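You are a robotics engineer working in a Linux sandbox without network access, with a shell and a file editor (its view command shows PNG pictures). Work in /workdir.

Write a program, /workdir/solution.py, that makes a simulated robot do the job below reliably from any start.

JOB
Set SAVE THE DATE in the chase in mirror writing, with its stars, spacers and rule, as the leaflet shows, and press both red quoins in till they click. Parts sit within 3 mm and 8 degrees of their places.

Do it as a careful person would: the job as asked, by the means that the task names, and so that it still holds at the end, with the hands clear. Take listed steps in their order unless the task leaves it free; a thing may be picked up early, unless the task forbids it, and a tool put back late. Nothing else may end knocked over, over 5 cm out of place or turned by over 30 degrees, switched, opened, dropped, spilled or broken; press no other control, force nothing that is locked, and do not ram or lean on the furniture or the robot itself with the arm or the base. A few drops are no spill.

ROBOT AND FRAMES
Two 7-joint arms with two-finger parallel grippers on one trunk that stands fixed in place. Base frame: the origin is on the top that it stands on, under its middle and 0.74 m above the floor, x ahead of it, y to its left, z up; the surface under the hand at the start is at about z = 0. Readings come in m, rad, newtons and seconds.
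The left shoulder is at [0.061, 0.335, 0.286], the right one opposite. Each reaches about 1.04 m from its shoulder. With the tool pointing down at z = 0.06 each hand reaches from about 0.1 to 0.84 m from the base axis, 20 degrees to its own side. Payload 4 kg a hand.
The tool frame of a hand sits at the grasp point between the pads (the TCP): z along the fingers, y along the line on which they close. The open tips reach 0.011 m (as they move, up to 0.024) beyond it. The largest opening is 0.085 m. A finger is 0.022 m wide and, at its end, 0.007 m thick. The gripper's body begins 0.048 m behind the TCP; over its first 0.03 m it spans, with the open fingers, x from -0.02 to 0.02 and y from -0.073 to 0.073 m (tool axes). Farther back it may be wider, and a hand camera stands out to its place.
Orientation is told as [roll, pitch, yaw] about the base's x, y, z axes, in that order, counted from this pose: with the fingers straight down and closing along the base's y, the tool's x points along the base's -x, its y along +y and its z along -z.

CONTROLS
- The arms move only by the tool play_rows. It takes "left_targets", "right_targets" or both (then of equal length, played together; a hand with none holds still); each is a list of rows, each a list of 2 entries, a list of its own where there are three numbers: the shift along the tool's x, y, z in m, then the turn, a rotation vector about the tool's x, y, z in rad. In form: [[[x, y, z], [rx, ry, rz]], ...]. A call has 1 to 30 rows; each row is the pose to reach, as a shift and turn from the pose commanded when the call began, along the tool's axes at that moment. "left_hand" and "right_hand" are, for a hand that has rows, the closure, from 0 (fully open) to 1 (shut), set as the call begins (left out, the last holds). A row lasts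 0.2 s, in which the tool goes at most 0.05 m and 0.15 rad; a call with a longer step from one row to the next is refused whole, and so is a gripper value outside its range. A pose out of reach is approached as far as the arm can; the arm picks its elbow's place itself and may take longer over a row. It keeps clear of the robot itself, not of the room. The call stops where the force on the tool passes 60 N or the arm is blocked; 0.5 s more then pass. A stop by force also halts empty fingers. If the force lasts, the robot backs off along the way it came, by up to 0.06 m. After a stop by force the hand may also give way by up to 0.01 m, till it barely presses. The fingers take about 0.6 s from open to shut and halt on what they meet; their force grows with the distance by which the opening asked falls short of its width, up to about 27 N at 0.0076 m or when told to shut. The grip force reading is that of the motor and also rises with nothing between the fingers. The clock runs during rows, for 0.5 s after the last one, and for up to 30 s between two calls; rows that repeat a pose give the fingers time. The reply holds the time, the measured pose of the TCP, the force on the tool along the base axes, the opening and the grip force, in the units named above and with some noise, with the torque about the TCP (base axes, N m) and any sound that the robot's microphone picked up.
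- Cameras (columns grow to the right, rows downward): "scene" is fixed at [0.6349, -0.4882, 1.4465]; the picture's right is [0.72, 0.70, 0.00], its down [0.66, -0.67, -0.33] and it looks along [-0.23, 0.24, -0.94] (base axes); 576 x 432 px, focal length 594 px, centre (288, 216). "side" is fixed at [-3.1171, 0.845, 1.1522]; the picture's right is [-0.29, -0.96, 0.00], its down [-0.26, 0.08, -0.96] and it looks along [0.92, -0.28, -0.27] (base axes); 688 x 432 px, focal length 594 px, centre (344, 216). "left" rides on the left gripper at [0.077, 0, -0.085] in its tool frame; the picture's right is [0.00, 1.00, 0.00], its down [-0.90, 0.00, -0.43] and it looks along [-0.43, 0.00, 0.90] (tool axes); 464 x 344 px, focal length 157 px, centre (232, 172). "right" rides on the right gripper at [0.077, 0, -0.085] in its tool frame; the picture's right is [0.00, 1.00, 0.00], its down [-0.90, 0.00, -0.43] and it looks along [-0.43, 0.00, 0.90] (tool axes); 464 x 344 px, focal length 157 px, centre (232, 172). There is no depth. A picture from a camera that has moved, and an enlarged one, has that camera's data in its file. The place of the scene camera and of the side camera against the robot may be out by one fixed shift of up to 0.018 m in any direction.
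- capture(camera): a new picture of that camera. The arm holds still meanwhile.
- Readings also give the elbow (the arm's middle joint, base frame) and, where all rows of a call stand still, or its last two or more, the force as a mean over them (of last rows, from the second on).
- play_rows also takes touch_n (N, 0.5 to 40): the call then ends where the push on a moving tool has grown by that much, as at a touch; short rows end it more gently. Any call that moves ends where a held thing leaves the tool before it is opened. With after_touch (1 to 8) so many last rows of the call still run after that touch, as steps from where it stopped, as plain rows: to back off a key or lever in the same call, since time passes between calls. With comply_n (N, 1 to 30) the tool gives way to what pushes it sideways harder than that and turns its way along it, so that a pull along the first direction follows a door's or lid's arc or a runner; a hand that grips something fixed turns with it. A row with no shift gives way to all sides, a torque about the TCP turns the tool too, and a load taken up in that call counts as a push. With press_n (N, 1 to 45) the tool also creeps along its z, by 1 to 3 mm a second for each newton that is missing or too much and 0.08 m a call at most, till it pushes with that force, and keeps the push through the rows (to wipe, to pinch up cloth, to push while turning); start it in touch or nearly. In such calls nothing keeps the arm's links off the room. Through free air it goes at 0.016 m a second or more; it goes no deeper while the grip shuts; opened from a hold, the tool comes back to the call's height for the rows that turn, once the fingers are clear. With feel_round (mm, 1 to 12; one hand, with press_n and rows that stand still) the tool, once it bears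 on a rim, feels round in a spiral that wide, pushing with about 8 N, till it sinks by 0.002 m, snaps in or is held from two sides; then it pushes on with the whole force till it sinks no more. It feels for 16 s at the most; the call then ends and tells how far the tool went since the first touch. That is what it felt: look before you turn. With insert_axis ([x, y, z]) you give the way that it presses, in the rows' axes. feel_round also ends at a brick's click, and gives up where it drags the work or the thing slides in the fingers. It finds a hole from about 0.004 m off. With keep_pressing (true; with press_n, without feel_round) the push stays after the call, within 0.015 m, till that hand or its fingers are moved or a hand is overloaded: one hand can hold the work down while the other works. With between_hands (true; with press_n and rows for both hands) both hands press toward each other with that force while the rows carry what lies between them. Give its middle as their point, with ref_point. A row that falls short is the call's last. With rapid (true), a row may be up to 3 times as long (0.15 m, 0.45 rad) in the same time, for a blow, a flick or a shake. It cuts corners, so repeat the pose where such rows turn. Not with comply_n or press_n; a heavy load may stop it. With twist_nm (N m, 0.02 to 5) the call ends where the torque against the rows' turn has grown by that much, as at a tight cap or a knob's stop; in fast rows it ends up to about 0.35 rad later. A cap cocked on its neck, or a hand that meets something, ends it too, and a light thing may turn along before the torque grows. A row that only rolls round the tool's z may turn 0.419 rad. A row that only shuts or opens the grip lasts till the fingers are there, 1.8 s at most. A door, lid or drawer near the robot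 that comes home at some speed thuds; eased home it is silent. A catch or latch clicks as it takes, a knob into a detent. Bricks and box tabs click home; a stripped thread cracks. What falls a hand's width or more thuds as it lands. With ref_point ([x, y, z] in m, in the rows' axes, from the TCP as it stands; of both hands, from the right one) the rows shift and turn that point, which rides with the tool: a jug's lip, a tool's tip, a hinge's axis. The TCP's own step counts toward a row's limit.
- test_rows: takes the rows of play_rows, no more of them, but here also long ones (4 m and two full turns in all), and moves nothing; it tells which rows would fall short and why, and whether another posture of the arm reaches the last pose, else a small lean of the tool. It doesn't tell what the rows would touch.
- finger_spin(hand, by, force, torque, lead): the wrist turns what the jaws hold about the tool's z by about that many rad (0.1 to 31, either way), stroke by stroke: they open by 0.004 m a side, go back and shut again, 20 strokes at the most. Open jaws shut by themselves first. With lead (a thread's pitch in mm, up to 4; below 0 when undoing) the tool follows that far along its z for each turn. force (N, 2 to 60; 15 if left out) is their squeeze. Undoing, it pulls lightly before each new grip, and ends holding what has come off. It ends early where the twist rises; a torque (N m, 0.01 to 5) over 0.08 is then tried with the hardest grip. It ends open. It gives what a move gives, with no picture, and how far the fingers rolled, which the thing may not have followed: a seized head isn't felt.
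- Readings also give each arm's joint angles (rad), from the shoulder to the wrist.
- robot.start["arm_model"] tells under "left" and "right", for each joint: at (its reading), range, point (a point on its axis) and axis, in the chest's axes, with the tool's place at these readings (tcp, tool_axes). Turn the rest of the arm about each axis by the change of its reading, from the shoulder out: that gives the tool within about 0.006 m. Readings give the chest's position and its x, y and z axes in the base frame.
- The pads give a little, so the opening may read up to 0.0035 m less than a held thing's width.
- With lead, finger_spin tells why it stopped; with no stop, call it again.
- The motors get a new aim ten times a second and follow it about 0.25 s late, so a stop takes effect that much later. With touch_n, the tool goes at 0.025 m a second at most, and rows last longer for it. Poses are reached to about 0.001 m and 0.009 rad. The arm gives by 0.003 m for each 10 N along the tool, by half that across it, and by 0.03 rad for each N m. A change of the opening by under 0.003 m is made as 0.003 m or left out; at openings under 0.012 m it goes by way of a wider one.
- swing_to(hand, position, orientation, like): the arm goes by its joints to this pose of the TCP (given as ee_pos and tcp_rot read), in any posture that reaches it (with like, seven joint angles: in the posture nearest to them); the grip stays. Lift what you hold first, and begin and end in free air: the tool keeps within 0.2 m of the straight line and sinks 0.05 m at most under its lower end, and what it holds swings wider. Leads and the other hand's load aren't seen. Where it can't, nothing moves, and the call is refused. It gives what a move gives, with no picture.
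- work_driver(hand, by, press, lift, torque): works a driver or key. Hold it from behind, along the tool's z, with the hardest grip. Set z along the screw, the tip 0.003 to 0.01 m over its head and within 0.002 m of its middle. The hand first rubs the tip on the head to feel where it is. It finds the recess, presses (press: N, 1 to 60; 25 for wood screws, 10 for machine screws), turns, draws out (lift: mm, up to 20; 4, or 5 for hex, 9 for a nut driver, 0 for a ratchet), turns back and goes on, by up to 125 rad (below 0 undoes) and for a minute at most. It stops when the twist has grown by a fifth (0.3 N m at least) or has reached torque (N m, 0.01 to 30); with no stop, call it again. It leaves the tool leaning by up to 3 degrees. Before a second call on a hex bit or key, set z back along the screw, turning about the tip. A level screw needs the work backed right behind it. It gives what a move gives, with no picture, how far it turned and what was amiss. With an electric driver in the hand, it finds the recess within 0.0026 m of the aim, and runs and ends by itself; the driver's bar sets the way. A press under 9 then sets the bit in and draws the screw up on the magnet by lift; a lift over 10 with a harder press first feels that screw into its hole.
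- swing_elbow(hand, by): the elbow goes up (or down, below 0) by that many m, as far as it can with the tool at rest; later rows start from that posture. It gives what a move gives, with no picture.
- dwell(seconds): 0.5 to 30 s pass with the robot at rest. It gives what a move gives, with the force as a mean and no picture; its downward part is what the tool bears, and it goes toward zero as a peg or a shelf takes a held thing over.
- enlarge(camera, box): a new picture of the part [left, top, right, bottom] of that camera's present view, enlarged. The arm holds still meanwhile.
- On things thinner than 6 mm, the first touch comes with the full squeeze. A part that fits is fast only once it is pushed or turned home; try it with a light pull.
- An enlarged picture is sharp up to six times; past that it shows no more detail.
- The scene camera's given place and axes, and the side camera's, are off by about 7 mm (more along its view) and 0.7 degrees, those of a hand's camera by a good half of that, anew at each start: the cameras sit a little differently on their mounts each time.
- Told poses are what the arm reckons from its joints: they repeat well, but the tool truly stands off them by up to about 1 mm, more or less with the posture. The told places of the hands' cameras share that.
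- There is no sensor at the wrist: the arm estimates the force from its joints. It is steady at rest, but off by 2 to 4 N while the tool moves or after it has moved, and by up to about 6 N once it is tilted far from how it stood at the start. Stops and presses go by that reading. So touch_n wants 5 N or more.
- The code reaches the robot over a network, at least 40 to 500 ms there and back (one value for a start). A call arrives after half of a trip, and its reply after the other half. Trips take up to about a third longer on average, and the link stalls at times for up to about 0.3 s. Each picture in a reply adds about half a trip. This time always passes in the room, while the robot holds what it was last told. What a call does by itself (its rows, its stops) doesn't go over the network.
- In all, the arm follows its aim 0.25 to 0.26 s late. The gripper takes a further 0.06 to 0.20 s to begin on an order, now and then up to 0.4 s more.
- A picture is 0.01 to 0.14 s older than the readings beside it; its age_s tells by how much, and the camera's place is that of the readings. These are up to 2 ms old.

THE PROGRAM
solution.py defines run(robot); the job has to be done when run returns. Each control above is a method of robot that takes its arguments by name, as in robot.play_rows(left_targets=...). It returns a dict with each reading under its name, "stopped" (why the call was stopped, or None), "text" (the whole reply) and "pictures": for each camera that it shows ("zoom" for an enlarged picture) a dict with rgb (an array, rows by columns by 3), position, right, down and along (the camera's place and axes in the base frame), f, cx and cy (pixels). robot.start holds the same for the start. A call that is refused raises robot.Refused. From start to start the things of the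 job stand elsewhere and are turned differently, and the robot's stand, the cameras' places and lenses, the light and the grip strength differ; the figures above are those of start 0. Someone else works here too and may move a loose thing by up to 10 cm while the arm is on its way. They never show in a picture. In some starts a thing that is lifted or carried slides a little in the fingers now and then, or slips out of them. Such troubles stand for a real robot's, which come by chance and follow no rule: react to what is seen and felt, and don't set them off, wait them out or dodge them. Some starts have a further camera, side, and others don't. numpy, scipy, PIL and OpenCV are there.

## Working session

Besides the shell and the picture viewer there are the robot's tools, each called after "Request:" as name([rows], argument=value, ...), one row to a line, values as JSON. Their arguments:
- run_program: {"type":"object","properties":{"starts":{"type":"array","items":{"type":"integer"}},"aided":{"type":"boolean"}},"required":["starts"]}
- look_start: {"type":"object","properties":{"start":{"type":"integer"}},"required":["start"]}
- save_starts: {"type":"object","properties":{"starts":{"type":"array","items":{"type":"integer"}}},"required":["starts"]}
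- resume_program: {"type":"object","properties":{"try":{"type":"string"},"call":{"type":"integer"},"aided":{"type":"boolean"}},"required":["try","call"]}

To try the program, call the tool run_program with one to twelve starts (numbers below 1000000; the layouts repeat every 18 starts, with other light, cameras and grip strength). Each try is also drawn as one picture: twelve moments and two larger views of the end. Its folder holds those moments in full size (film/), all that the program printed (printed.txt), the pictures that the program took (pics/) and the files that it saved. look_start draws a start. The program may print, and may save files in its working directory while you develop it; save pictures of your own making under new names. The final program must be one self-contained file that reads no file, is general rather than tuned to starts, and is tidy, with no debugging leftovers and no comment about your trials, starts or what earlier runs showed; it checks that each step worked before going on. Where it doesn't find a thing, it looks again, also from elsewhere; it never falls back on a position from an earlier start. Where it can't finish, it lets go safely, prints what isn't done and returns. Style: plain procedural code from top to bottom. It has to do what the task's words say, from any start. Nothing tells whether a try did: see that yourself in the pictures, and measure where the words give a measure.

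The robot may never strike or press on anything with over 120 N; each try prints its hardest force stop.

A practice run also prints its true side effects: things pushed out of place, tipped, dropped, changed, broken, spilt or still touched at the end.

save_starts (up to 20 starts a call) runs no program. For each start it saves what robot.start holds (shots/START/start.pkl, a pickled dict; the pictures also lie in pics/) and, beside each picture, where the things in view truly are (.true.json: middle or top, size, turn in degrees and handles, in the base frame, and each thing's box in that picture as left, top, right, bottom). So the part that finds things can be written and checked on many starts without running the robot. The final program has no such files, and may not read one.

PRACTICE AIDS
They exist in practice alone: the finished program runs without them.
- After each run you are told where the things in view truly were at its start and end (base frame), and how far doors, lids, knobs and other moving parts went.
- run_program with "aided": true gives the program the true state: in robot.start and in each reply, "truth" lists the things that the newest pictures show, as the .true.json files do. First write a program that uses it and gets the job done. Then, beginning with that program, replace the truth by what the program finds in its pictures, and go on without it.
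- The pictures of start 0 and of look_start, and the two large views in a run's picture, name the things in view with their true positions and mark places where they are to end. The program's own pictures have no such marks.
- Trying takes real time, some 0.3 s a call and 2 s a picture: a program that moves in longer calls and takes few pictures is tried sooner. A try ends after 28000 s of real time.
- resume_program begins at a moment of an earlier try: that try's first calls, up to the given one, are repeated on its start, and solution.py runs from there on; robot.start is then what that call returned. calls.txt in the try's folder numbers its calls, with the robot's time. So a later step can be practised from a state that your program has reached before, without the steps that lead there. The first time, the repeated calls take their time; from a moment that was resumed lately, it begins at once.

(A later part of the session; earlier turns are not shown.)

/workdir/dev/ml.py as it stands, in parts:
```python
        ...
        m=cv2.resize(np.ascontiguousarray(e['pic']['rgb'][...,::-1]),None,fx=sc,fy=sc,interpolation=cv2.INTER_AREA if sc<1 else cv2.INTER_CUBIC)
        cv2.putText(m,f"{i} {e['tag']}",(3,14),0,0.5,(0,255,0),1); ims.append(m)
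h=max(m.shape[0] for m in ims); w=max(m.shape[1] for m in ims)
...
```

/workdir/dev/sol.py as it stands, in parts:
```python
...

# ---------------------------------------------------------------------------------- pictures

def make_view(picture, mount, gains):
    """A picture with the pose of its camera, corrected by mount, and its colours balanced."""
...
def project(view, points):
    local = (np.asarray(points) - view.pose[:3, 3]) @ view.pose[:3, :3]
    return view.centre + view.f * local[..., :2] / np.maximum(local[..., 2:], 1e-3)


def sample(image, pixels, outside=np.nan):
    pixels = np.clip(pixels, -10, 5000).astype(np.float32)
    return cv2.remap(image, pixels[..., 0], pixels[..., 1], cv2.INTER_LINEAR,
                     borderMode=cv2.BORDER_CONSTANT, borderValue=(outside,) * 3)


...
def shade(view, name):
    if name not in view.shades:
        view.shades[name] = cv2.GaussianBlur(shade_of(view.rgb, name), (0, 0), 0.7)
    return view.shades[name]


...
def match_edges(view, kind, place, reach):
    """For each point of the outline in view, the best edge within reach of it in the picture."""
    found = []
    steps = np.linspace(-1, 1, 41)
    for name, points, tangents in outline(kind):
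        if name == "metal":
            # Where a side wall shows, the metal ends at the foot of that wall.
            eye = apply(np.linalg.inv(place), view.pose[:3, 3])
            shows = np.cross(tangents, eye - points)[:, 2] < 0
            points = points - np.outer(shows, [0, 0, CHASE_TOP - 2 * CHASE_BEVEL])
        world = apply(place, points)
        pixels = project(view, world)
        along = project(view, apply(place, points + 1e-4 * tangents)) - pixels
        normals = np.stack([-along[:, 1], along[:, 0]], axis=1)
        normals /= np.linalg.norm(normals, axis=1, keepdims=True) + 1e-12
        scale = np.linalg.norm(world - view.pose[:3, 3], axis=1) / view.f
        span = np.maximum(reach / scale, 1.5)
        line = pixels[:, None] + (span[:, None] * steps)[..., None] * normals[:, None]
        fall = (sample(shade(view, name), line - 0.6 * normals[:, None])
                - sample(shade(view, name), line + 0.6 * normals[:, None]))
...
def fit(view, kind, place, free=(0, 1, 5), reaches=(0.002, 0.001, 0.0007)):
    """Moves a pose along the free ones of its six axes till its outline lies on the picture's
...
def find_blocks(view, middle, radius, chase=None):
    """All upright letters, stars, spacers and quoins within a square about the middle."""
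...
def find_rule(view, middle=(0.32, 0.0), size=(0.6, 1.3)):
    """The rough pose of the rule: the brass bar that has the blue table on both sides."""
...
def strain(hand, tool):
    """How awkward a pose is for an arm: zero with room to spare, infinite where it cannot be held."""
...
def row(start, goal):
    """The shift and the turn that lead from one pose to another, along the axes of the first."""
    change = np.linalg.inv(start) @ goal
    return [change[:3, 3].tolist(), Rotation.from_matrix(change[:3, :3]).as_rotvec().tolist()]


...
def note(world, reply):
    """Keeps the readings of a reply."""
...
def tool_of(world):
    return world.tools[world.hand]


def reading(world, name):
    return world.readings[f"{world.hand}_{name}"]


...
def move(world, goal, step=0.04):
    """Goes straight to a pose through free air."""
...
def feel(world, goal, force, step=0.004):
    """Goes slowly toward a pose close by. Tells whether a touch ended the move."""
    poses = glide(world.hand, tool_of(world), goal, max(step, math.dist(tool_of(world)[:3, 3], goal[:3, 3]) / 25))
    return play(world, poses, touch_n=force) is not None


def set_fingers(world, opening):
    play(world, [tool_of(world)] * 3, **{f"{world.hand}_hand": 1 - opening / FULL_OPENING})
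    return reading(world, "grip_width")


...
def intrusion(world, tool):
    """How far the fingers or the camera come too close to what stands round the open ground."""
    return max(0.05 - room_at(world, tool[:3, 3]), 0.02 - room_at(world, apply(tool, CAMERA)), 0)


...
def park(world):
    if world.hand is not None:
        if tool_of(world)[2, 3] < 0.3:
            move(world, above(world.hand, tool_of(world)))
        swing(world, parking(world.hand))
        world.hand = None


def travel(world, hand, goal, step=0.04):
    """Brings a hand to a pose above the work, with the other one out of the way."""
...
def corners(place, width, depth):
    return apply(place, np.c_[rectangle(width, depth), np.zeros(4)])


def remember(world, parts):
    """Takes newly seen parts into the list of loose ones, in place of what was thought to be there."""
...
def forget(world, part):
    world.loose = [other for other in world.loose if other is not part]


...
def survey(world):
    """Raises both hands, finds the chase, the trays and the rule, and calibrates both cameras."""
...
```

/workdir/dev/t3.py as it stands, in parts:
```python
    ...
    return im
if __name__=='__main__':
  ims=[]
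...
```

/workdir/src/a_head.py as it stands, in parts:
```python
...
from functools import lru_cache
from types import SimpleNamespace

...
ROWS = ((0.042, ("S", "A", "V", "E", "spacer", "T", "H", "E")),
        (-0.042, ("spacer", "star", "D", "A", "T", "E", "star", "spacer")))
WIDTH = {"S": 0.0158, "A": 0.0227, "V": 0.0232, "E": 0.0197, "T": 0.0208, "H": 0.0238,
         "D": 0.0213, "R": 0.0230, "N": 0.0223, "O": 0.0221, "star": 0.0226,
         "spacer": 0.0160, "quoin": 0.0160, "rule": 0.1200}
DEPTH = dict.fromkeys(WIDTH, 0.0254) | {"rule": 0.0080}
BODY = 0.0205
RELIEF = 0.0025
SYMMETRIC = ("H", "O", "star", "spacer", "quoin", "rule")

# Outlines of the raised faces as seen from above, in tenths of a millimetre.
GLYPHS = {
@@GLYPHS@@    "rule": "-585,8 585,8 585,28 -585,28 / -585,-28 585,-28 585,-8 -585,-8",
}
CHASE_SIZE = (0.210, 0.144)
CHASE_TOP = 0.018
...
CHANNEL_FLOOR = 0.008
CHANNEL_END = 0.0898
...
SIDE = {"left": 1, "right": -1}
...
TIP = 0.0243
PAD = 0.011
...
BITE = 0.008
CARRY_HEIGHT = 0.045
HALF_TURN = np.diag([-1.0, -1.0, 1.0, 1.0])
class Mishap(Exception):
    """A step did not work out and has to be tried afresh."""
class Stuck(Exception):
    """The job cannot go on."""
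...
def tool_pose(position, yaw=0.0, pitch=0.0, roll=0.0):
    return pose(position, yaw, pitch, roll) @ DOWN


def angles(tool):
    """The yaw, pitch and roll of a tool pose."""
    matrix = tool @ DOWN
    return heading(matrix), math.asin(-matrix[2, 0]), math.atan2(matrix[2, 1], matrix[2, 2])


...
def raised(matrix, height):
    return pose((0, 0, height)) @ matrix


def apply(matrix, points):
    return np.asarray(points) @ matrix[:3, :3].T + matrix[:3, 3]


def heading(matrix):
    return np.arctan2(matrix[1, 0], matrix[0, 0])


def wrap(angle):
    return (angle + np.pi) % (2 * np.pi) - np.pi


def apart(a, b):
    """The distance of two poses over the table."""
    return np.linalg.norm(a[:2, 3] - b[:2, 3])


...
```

View /workdir/v/a.png

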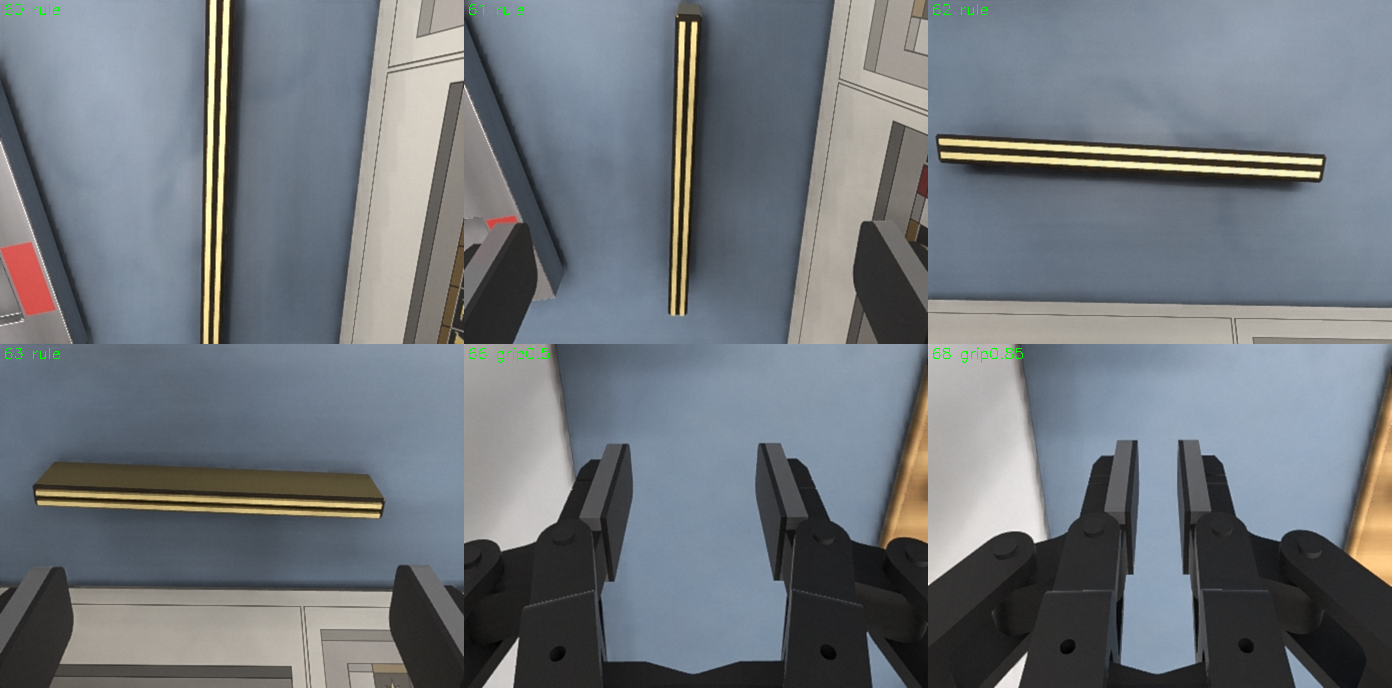

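```bash
cd /workdir && python3 - <<'E'
s=open('src/b_see.py').read()
a=s.index('        if name == "metal":\n'); b=s.index('        world = apply(place, points)\n')
s=s[:a]+s[b:]
s=s.rstrip()+'''


def fit_rule(view, place, free=(0, 1, 5)):
    """Fits the rule from a rough pose: first across it, then by the end that is nearer the camera."""
    place, _ = fit(view, "rule", place, (1, 5), (0.0015, 0.001))
    near = np.sign(apply(np.linalg.inv(place), view.pose[:3, 3])[0])
    shifts = np.arange(-0.03, 0.03, 0.0002)
    stripes = [[(near * (RULE_STRIPES / 2 + shift), y, RELIEF) for shift in shifts] for y in (-0.0018, 0.0018)]
    profile = sample(shade(view, "gold"), project(view, apply(place, stripes))).mean(axis=0)
    fall = np.nan_to_num(-ndimage.gaussian_filter1d(profile, 3, order=1))
    return fit(view, "rule", place @ pose((near * shifts[np.argmax(fall)], 0, 0)), free, (0.001, 0.0007))


'''
open('src/b_see.py','w').write(s)
s=open('src/a_head.py').read()
s=s.replace("RELIEF = 0.0025\n","RELIEF = 0.0025\nRULE_STRIPES = 0.117\n")
open('src/a_head.py','w').write(s)
E
cat > src/e_plan.py <<'E'
# ---------------------------------------------------------------------------------- planning

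def forme():
    """The places in the chase, in the order in which the leaflet fills them."""
    z = CHANNEL_FLOOR + BODY - CHASE_TOP
    places, quoins = [], []
    for y, kinds in ROWS:
        x = CHANNEL_END
        for kind in kinds:
            places.append(SimpleNamespace(kind=kind, pose=pose((x - WIDTH[kind] / 2, y, z))))
            x -= WIDTH[kind]
        quoins.append(SimpleNamespace(kind="quoin", pose=pose(((x - CHANNEL_END) / 2, y, z))))
    return places + [SimpleNamespace(kind="rule", pose=pose((0, 0, z)))] + quoins


def lifted(place):
    """The pose of a part at the height at which it is carried."""
    return raised(place, CARRY_HEIGHT + BODY - place[2, 3])


def grasp_pose(kind, turn, lean):
    """The tool's pose in the frame of a part, with the pads kept back from its leading face."""
    length, across = (DEPTH[kind], WIDTH[kind]) if turn % np.pi else (WIDTH[kind], DEPTH[kind])
    tool = tool_pose((0, 0, PAD * abs(math.sin(lean)) - BITE), turn, lean) @ pose((0, 0, -TIP))
    if not turn % np.pi:
        lead = PAD * math.cos(lean) + BITE * max(math.tan(lean * math.cos(turn)), 0)
        tool[0, 3] += min(length / 2 - 0.001 - lead, 0)
    return tool, across


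def effort(world, hand, place, grasp):
    """How awkward it is for a hand to hold a part at a pose, and above it."""
    tools = [place @ grasp, lifted(place) @ grasp]
    return max(strain(hand, tool) for tool in tools) + 40 * intrusion(world, tools[0])


def finger_room(world, part, grasp, across):
    """The gap between the opened fingers and the nearest other part."""
    tips = part.pose @ grasp @ pose((0, 0, TIP))
    fingers = apply(tips, [(x, side * (across / 2 + y), 0) for x in np.linspace(-PAD, PAD, 5)
                           for side in (-1, 1) for y in (0.001, 0.007, 0.014)])
    gaps = [0.01]
    for other in world.loose:
        if other is not part and apart(other.pose, part.pose) < 0.1:
            beyond = np.abs(apply(np.linalg.inv(other.pose), fingers)[:, :2]) - [WIDTH[other.kind] / 2, DEPTH[other.kind] / 2]
            gaps.append(beyond.max(axis=1).min())
    return min(gaps)


def grips(world, part, turns, leans):
    """The ways in which either hand can pick up a part, with what each costs."""
    for hand, turn, lean in product(SIDE, turns, leans):
        grasp, across = grasp_pose(part.kind, turn, lean)
        cost = effort(world, hand, part.pose, grasp) + 8 * abs(lean) + 0.2 * (hand != world.hand)
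        if cost < np.inf:
            cost += 500 * max(0.003 - finger_room(world, part, grasp, across), 0)
            cost += 3 * sum(hand == failed.hand and np.allclose(grasp, failed.grasp) for failed in world.failed)
            yield SimpleNamespace(hand=hand, grasp=grasp, across=across, cost=cost, part=part, spot=None)


def direct_grip(world, part, target):
    """The best way to carry a part straight to its place, or None."""
    best = None
    for grip in grips(world, part, (0, np.pi), np.linspace(-0.35, 0.35, 15)):
        grip.cost += effort(world, grip.hand, target, grip.grasp)
        if grip.cost < (best.cost if best else np.inf):
            best = grip
    return best


def choose_grip(world, place):
    """The loose part that is to fill a place, and how to take it."""
    target = world.chase @ place.pose
    options = []
    for part in [part for part in world.loose if part.kind == place.kind]:
        for turned in ((False, True) if place.kind in ("spacer", "quoin", "rule") else (False,)):
            part.pose = part.pose @ HALF_TURN if turned else part.pose
            grip = direct_grip(world, part, target)
            if grip:
                grip.seen = part.pose
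                options.append(grip)
    if not options:
        raise Stuck(f"no way to bring the {place.kind} to its place")
    grip = min(options, key=lambda grip: grip.cost)
    grip.part.pose = grip.seen
    return grip


E
cat > src/f_job.py <<'E'
# ---------------------------------------------------------------------------------- handling

def surface_of(kind):
    return "gold" if kind in GLYPHS else kind


def sight(world, part):
    """Looks closely at a loose part. Gives its entry as it is now, or None if it is gone."""
    if part.kind == "rule":
        view = look(world, corners(part.pose, 0.16, 0.06))
        rough = find_rule(view, part.pose[:2, 3], (0.24, 0.24))
        found, support = (None, 0) if rough is None else fit_rule(view, rough)
        seen = [SimpleNamespace(kind="rule", pose=found)] if support > 0.5 else []
    else:
        seen = find_blocks(look(world, corners(part.pose, 0.06, 0.06)), part.pose[:3, 3], 0.04, world.chase)
    remember(world, seen)
    forget(world, part)
    return next((new for new in seen if new.kind == part.kind and apart(new.pose, part.pose) < 0.03), None)


def take(world, grip):
    """Picks up a part."""
    part = grip.part
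    travel(world, grip.hand, lifted(part.pose) @ grip.grasp)
    set_fingers(world, grip.across + 0.014)
    found = sight(world, part)
    if found is None:
        raise Mishap(f"the {part.kind} is not where it was")
    print(f"  seen {part.kind} off {np.round((np.linalg.inv(part.pose) @ found.pose)[:3, 3] * 1000, 1)} turn {np.degrees(wrap(heading(found.pose) - heading(part.pose))):.1f}")  #D
    if apart(found.pose, part.pose) > 0.015 or abs(wrap(heading(found.pose) - heading(part.pose))) > 0.15:
        raise Mishap(f"the {part.kind} has moved")
    goal = found.pose @ grip.grasp
    move(world, raised(goal, 0.014))
    if feel(world, goal, 9):
        raise Mishap(f"the fingers met something above the {part.kind}")
    width = set_fingers(world, 0)
    print(f"  gripped {width} err {np.round(np.array(row(goal, tool_of(world))) * 1000, 1).tolist()}")  #D
    if not grip.across - 0.005 < width < grip.across + 0.002:
        raise Mishap(f"the fingers did not close on the {part.kind}")
    forget(world, found)
    world.held = SimpleNamespace(kind=part.kind, across=grip.across,
                                 pose=np.linalg.inv(tool_of(world)) @ found.pose)
    move(world, lifted(found.pose) @ grip.grasp, 0.015)


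def locate_chase(world):
    """Measures where the chase is from the hand's present pose."""
    view = look(world, corners(world.chase, *np.add(CHASE_SIZE, 0.02)))
    found, support = fit(view, "chase", world.chase, reaches=(0.008, 0.004, 0.002, 0.001))
    print(f"  chase off {np.round((np.linalg.inv(world.chase) @ found)[:2, 3] * 1000, 2)} turn {np.degrees(wrap(heading(found) - heading(world.chase))):.2f} support {support:.2f}")  #D
    if support < 0.2:
        raise Mishap("the chase is not where it was")
    world.chase = found


def locate_held(world):
    """Measures how the part sits in the fingers."""
    held = world.held
    expected = tool_of(world) @ held.pose
    if held.kind == "rule":
        view = look(world, corners(expected, 0.15, 0.02))
        found, support = fit_rule(view, expected)
    else:
        view = look(world, corners(expected, 0.04, 0.04))
        found, support = fit(view, held.kind, expected)
        f6, s6 = fit(view, held.kind, found, (0, 1, 2, 4, 5))  #D
        print(f"  held6 {np.round(np.array(row(expected, f6)) * 1000, 1).tolist()} support {s6:.2f}")  #D
    print(f"  held {np.round(np.array(row(expected, found)) * 1000, 1).tolist()} support {support:.2f} in tool y {(np.linalg.inv(tool_of(world)) @ found)[1, 3] * 1000:.2f}")  #D
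    if support < 0.4:
        raise Mishap(f"the {held.kind} is not seen in the fingers")
    held.pose = np.linalg.inv(tool_of(world)) @ found


def holding_at(world, place):
    """The tool pose that has the held part at a pose."""
    return place @ np.linalg.inv(world.held.pose)


def held_error(world, place):
    return np.array(row(place, tool_of(world) @ world.held.pose))


def let_go(world):
    """Opens the fingers a little and lifts them off the part."""
    held, world.held = world.held, None
    set_fingers(world, held.across + 0.008)
    move(world, raised(tool_of(world), 0.04), 0.02)


def put(world, place):
    """Lowers the held part into the chase, a little short of its place, and slides it home."""
    gap = pose((0 if place.kind in ("rule", "quoin") else -0.003, 0, 0))
    travel(world, world.hand, holding_at(world, lifted(world.chase @ place.pose @ gap)), 0.03)
    locate_chase(world)
    locate_held(world)
    home = world.chase @ place.pose
    entry = home @ gap
    mouth = raised(entry, CHASE_TOP - CHANNEL_FLOOR + 0.003)
    if feel(world, holding_at(world, mouth), 9):
        raise Mishap(f"something is in the way of the {place.kind}")
    for _ in range(3):
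        (x, y, _), (_, _, yaw) = held_error(world, mouth)
        print(f"  mouth {np.round(held_error(world, mouth) * 1000, 1).tolist()}")  #D
        if abs(x) < 0.0005 and abs(y) + abs(yaw) * WIDTH[place.kind] / 2 < 0.0004:
            break
        move(world, holding_at(world, mouth))
    touched = feel(world, holding_at(world, raised(entry, -0.002)), 7, 0.002)
    print(f"  down {touched} {np.round(held_error(world, entry) * 1000, 1).tolist()} F {reading(world, 'wrist_force')} {world.readings.get('sound')}")  #D
    if held_error(world, entry)[0, 2] > 0.002 and place.kind != "quoin":
        raise Stuck(f"the {place.kind} does not go in")
    if gap[0, 3]:
        depth = held_error(world, entry)[0, 2]
        touched = feel(world, holding_at(world, raised(home, depth + 0.001)), 10, 0.001)
        print(f"  slid {touched} {np.round(held_error(world, home) * 1000, 1).tolist()} F {reading(world, 'wrist_force')}")  #D
    let_go(world)


def check(world, place):
    home = world.chase @ place.pose
    if place.kind == "rule":
        found, support = fit_rule(look(world, corners(home, 0.15, 0.04)), home)
    else:
        found, support = fit(look(world, corners(home, 0.06, 0.05)), place.kind, home)
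    print(f"  check {np.round(np.array(row(home, found)) * 1000, 1).tolist()} support {support:.2f}")  #D


def press(world, place):
    home = world.chase @ place.pose
    yaw, lean, _ = angles(np.linalg.inv(home) @ tool_of(world))
    set_fingers(world, 0)
    goal = home @ tool_pose((-0.003, 0, TIP), yaw, 0)
    move(world, raised(goal, 0.015))
    for force in (7, 12, 12, 12):
        touched = feel(world, raised(goal, -0.012), force, 0.001)
        print(f"  press {touched} z {(tool_of(world)[2, 3] - goal[2, 3]) * 1000:.1f} {[line for line in world.readings['text'].splitlines() if 'ee_pos' not in line and 'joint' not in line and not line.startswith('right' if world.hand == 'left' else 'left')]}")  #D
    move(world, raised(goal, 0.04))
    set_fingers(world, 0.04)
    check(world, place)


def new_world(robot):
    world = SimpleNamespace(robot=robot, hand=None, held=None, chase=None, room=None, tools={}, cameras={},
                            trays=[], loose=[], done=[], failed=[])
    note(world, robot.start)
    for hand in SIDE:
        camera = make_view(robot.start["pictures"][hand], np.eye(4), 1)
        camera.on_tool = np.linalg.inv(world.tools[hand]) @ camera.told
        camera.size = np.array(camera.rgb.shape[1::-1])
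        camera.mount, camera.gains = np.eye(4), 1
        world.cameras[hand] = camera
    return world


def run(robot):
    world = new_world(robot)
    survey(world)
    for place in forme():
        grip = choose_grip(world, place)
        print(f"{place.kind}: {grip.hand} cost {grip.cost:.2f} lean {angles(grip.grasp)[1]:.2f} clock {world.readings['clock']}")  #D
        take(world, grip)
        put(world, place)
        check(world, place)
        if place.kind == "quoin":
            press(world, place)
        world.done.append(place)
    park(world)
E
sed -i 's/^from types import/from itertools import product\nfrom types import/' src/a_head.py
cat > dev/build.py <<'E'
import sys,glob,re
s=''.join(open(f).read() for f in sorted(glob.glob('/workdir/src/[a-z]_*.py'))).replace('@@GLYPHS@@',open('/workdir/dev/glyphs.txt').read())
open('/workdir/dev/sol.py','w').write(s.rstrip()+'\n')
if len(sys.argv)>1:
    if 'clean' in sys.argv: s=''.join(l for l in s.splitlines(True) if not l.rstrip().endswith('#D'))
    extra=''.join(open(f).read() for f in sys.argv[1:] if f!='clean')
    open('/workdir/solution.py','w').write(s.rstrip()+'\n'+extra)
E
cat > dev/log.py <<'E'


import pickle, sys, time, traceback, builtins
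_LOG = []
_out = open('log.txt', 'w')
def print(*a):
    builtins.print(*a, file=_out, flush=True)
    if a and str(a[0]).startswith(('!', 'Not done', 'END')): builtins.print(*a)
_look, _run = look, run
def look(world, points=None):
    v = _look(world, points)
    c = world.cameras[world.hand]
    _LOG.append(dict(tag=sys._getframe(1).f_code.co_name, h=world.hand, told=v.told, pose=v.pose, f=v.f, centre=v.centre, gains=c.gains,
                     jpg=cv2.imencode('.png', np.round(v.rgb / c.gains).astype(np.uint8))[1], tool=tool_of(world), chase=world.chase,
                     held=world.held and dict(vars(world.held)), points=points, done=len(world.done)))
    print(f"    [pic {len(_LOG) - 1} {_LOG[-1]['tag']}]")
    return v
def run(robot):
    t = time.time()
    try:
        _run(robot)
    except Exception:
        print('!', traceback.format_exc()[-900:])
    pickle.dump(_LOG, open('log.pkl', 'wb'))
    print('END real', round(time.time() - t), 'pictures', len(_LOG))
E
python3 dev/build.py dev/log.py && python3 -c "import ast;ast.parse(open('solution.py').read())" && python3 -m pyflakes solution.py 2>/dev/null | head
```

```text
(no output)
```

Request:
run_program(starts=[1])

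```text
start 1: the program ran to its end; ended at 92 s after 44 calls; force stops 0; side effects: none; picture: runs/009_start1/film.png
truly, at the start (base frame, m): type chase middle [0.327, -0.04, 0.009], turned -169.0 degrees; letter s block middle [0.404, -0.248, 0.017], turned -90.0 degrees; letter a block middle [0.26, 0.252, 0.017], turned -68.0 degrees; letter v block middle [0.402, 0.229, 0.017], turned -78.0 degrees; letter e block middle [0.387, 0.285, 0.017], turned -74.0 degrees; spacer block middle [0.337, -0.191, 0.015], turned -80.0 degrees; letter t block middle [0.404, -0.306, 0.017], turned -95.0 degrees; letter h block middle [0.405, -0.364, 0.017], turned -89.0 degrees; letter e block middle [0.47, -0.305, 0.017], turned -90.0 degrees; spacer block middle [0.338, 0.213, 0.015], turned -76.0 degrees; star block middle [0.309, 0.325, 0.017], turned -71.0 degrees; letter d block middle [0.469, -0.189, 0.017], turned -98.0 degrees; letter a block middle [0.323, 0.269, 0.017], turned -81.0 degrees; letter t block middle [0.339, -0.365, 0.017], turned -83.0 degrees; letter e block middle [0.289, 0.14, 0.017], turned -82.0 degrees; star block middle [0.403, -0.19, 0.017], turned -81.0 degrees
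truly, at the end (base frame, m): type chase middle [0.327, -0.04, 0.009], turned -169.0 degrees; letter s block middle [0.35, -0.281, 0.017], turned -95.0 degrees; letter a block middle [0.26, 0.252, 0.017], turned -68.0 degrees; letter v block middle [0.402, 0.229, 0.017], turned -78.0 degrees; letter e block middle [0.387, 0.285, 0.017], turned -74.0 degrees; spacer block middle [0.337, -0.191, 0.015], turned -80.0 degrees; letter t block middle [0.404, -0.306, 0.017], turned -95.0 degrees; letter h block middle [0.405, -0.364, 0.017], turned -89.0 degrees; letter e block middle [0.47, -0.305, 0.017], turned -90.0 degrees; spacer block middle [0.338, 0.213, 0.015], turned -76.0 degrees; star block middle [0.309, 0.325, 0.017], turned -71.0 degrees; letter d block middle [0.469, -0.189, 0.017], turned -98.0 degrees; letter a block middle [0.323, 0.269, 0.017], turned -81.0 degrees; letter t block middle [0.339, -0.365, 0.017], turned -83.0 degrees; letter e block middle [0.289, 0.14, 0.017], turned -82.0 degrees; star block middle [0.403, -0.19, 0.017], turned -81.0 degrees
! Traceback (most recent call last):
  File "solution.py", line 1102, in run
    _run(robot)
    ~~~~^^^^^^^
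  File "solution.py", line 1075, in run
    take(world, grip)
    ~~~~^^^^^^^^^^^^^
  File "solution.py", line 943, in take
    raise Mishap(f"the {part.kind} is not where it was")
<run_path>.Mishap: the S is not where it was

END real 122 pictures 15
```

```bash
cd /workdir && cat runs/009_start1/log.txt | cut -c1-420; cat runs/009_start1/calls.txt | cut -c1-110 | head -50; cat > dev/vw.py <<'E'
"python3 dev/vw.py run regex ncols scale [out]"
import sys,pickle,re,cv2,glob,numpy as np
from types import SimpleNamespace
def load(run): return pickle.load(open(glob.glob(f'/workdir/runs/{run}*/log.pkl')[0],'rb'))
def view(e): return SimpleNamespace(told=e['told'],pose=e['pose'],f=e['f'],centre=e['centre'],shades={},rgb=(cv2.imdecode(e['jpg'],1)*e['gains']).astype(np.float32))
def montage(ims,nc,out='v/a.png'):
    h=max(m.shape[0] for m in ims); w=max(m.shape[1] for m in ims)
    W=np.zeros((h*((len(ims)+nc-1)//nc),w*nc,3),np.uint8)
    for i,m in enumerate(ims): W[h*(i//nc):h*(i//nc)+m.shape[0],w*(i%nc):w*(i%nc)+m.shape[1]]=m
    cv2.imwrite(out,W)
if __name__=='__main__':
    L=load(sys.argv[1]); pat=sys.argv[2]; nc=int(sys.argv[3]); sc=float(sys.argv[4]); ims=[]
    for i,e in enumerate(L):
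        if re.fullmatch(pat,e['tag']) or re.fullmatch(pat,str(i)):
            m=cv2.resize(np.ascontiguousarray(cv2.imdecode(e['jpg'],1)[...,::-1]),None,fx=sc,fy=sc,interpolation=cv2.INTER_AREA if sc<1 else cv2.INTER_CUBIC)
            cv2.putText(m,f"{i} {e['tag']}",(3,14),0,0.5,(0,255,0),1); ims.append(m)
    montage(ims,nc,*sys.argv[5:])
E
python3 dev/vw.py 009 '.*' 4 0.75
```

```text
    [pic 0 survey]
    [pic 1 survey]
    [pic 2 survey]
    [pic 3 survey]
chase [ 0.3228 -0.0337  0.018 ] -169.13888647045292 trays [array([0.325, 0.248, 0.   ]), array([ 0.402, -0.271,  0.   ])] rule [ 0.492 -0.035  0.02 ]
   travel right [ 0.4   -0.231  0.19 ] sag 0.001 q [0.532, 0.26, 0.314, 1.984, -0.103, 0.916, -1.698]
    [pic 4 calibrate]
   travel right [ 0.372 -0.244  0.1  ] sag 0.000 q [0.342, 0.382, 0.101, 2.203, -0.073, 0.56, -0.915]
    [pic 5 calibrate]
   travel right [ 0.363 -0.278  0.19 ] sag -0.000 q [0.108, 0.155, -0.068, 2.114, 0.017, 0.866, -0.023]
    [pic 6 calibrate]
   travel right [ 0.383 -0.306  0.1  ] sag 0.003 q [-0.093, 0.398, -0.209, 2.192, 0.152, 0.569, 0.841]
    [pic 7 calibrate]
   travel right [ 0.414 -0.309  0.19 ] sag 0.003 q [-0.319, 0.29, -0.466, 1.969, 0.164, 0.915, 1.646]
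    [pic 8 calibrate]
calibrated right [ -0.22   1.17  -4.25  -0.19  10.09 -11.87] median 0.066 sights 38 spots 10
   travel left [0.342 0.284 0.19 ] sag 0.000 q [0.155, 0.112, -0.003, 2.166, 0.0, 0.866, 1.845]
    [pic 9 calibrate]
   travel left [0.311 0.285 0.1  ] sag 0.000 q [0.26, 0.271, 0.105, 2.412, -0.059, 0.456, 1.093]
    [pic 10 calibrate]
   travel left [0.287 0.259 0.19 ] sag 0.000 q [0.49, -0.002, 0.194, 2.293, 0.0, 0.848, 0.003]
    [pic 11 calibrate]
   travel left [0.292 0.225 0.1  ] sag 0.001 q [0.611, 0.274, 0.234, 2.407, -0.138, 0.48, -0.864]
    [pic 12 calibrate]
   travel left [0.318 0.208 0.19 ] sag 0.001 q [0.806, 0.112, 0.408, 2.176, -0.063, 0.864, -1.754]
    [pic 13 calibrate]
calibrated left [  7.23  -0.19  -1.15   6.17 -23.02  56.07] median 0.086 sights 46 spots 11
loose rule(0.492,-0.035,-93) spacer(0.334,-0.193,-79) quoin(0.338,-0.308,-88) R(0.468,-0.246,-79) D(0.466,-0.189,-97) S(0.402,-0.249,-89) T(0.404,-0.306,-94) T(0.340,-0.366,-81) H(0.406,-0.364,-88) E(0.470,-0.304,-90) star(0.400,-0.191,-80) E(0.283,0.142,-85) spacer(0.336,0.212,-80) spacer(0.272,0.199,-85) A(0.325,0.269,-84) E(0.389,0.282,-78) A(0.260,0.256,-71) O(0.248,0.313,-74) quoin(0.412,0.169,-78) V(0.401,0.225
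S: right cost 0.20 lean -0.00 clock 73.8
   travel right [ 0.402 -0.245  0.082] sag 0.000 q [0.225, 0.473, -0.024, 2.129, 0.03, 0.545, 1.316]
    [pic 14 sight]
! Traceback (most recent call last):
  File "solution.py", line 1102, in run
    _run(robot)
    ~~~~^^^^^^^
  File "solution.py", line 1075, in run
    take(world, grip)
    ~~~~^^^^^^^^^^^^^
  File "solution.py", line 943, in take
    raise Mishap(f"the {part.kind} is not where it was")
<run_path>.Mishap: the S is not where it was

END real 122 pictures 15
1 1.2 s play_rows
2 3.8 s play_rows
3 4.9 s play_rows
4 7.5 s play_rows
5 9.0 s swing_elbow
6 13.5 s swing_to
7 13.6 s capture
8 15.9 s swing_elbow
9 20.6 s swing_to
10 20.7 s capture
11 27.7 s swing_to
12 27.7 s capture
13 35.5 s swing_to
14 42.4 s swing_to
15 42.4 s capture
16 45.7 s play_rows
17 45.8 s enlarge
18 48.1 s play_rows
19 48.1 s enlarge
20 50.5 s play_rows
21 50.6 s enlarge
22 53.0 s play_rows
23 53.1 s enlarge
24 55.3 s play_rows
25 55.3 s enlarge
26 58.1 s play_rows
27 60.5 s swing_to
28 62.8 s swing_to
29 64.4 s play_rows
30 64.4 s enlarge
31 66.6 s play_rows
32 66.7 s enlarge
33 69.0 s play_rows
34 69.1 s enlarge
35 71.5 s play_rows
36 71.6 s enlarge
37 73.8 s play_rows
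38 73.8 s enlarge
39 76.6 s play_rows
40 86.2 s swing_to
41 88.5 s swing_to
42 90.4 s play_rows
43 92.0 s play_rows
44 92.1 s enlarge
```

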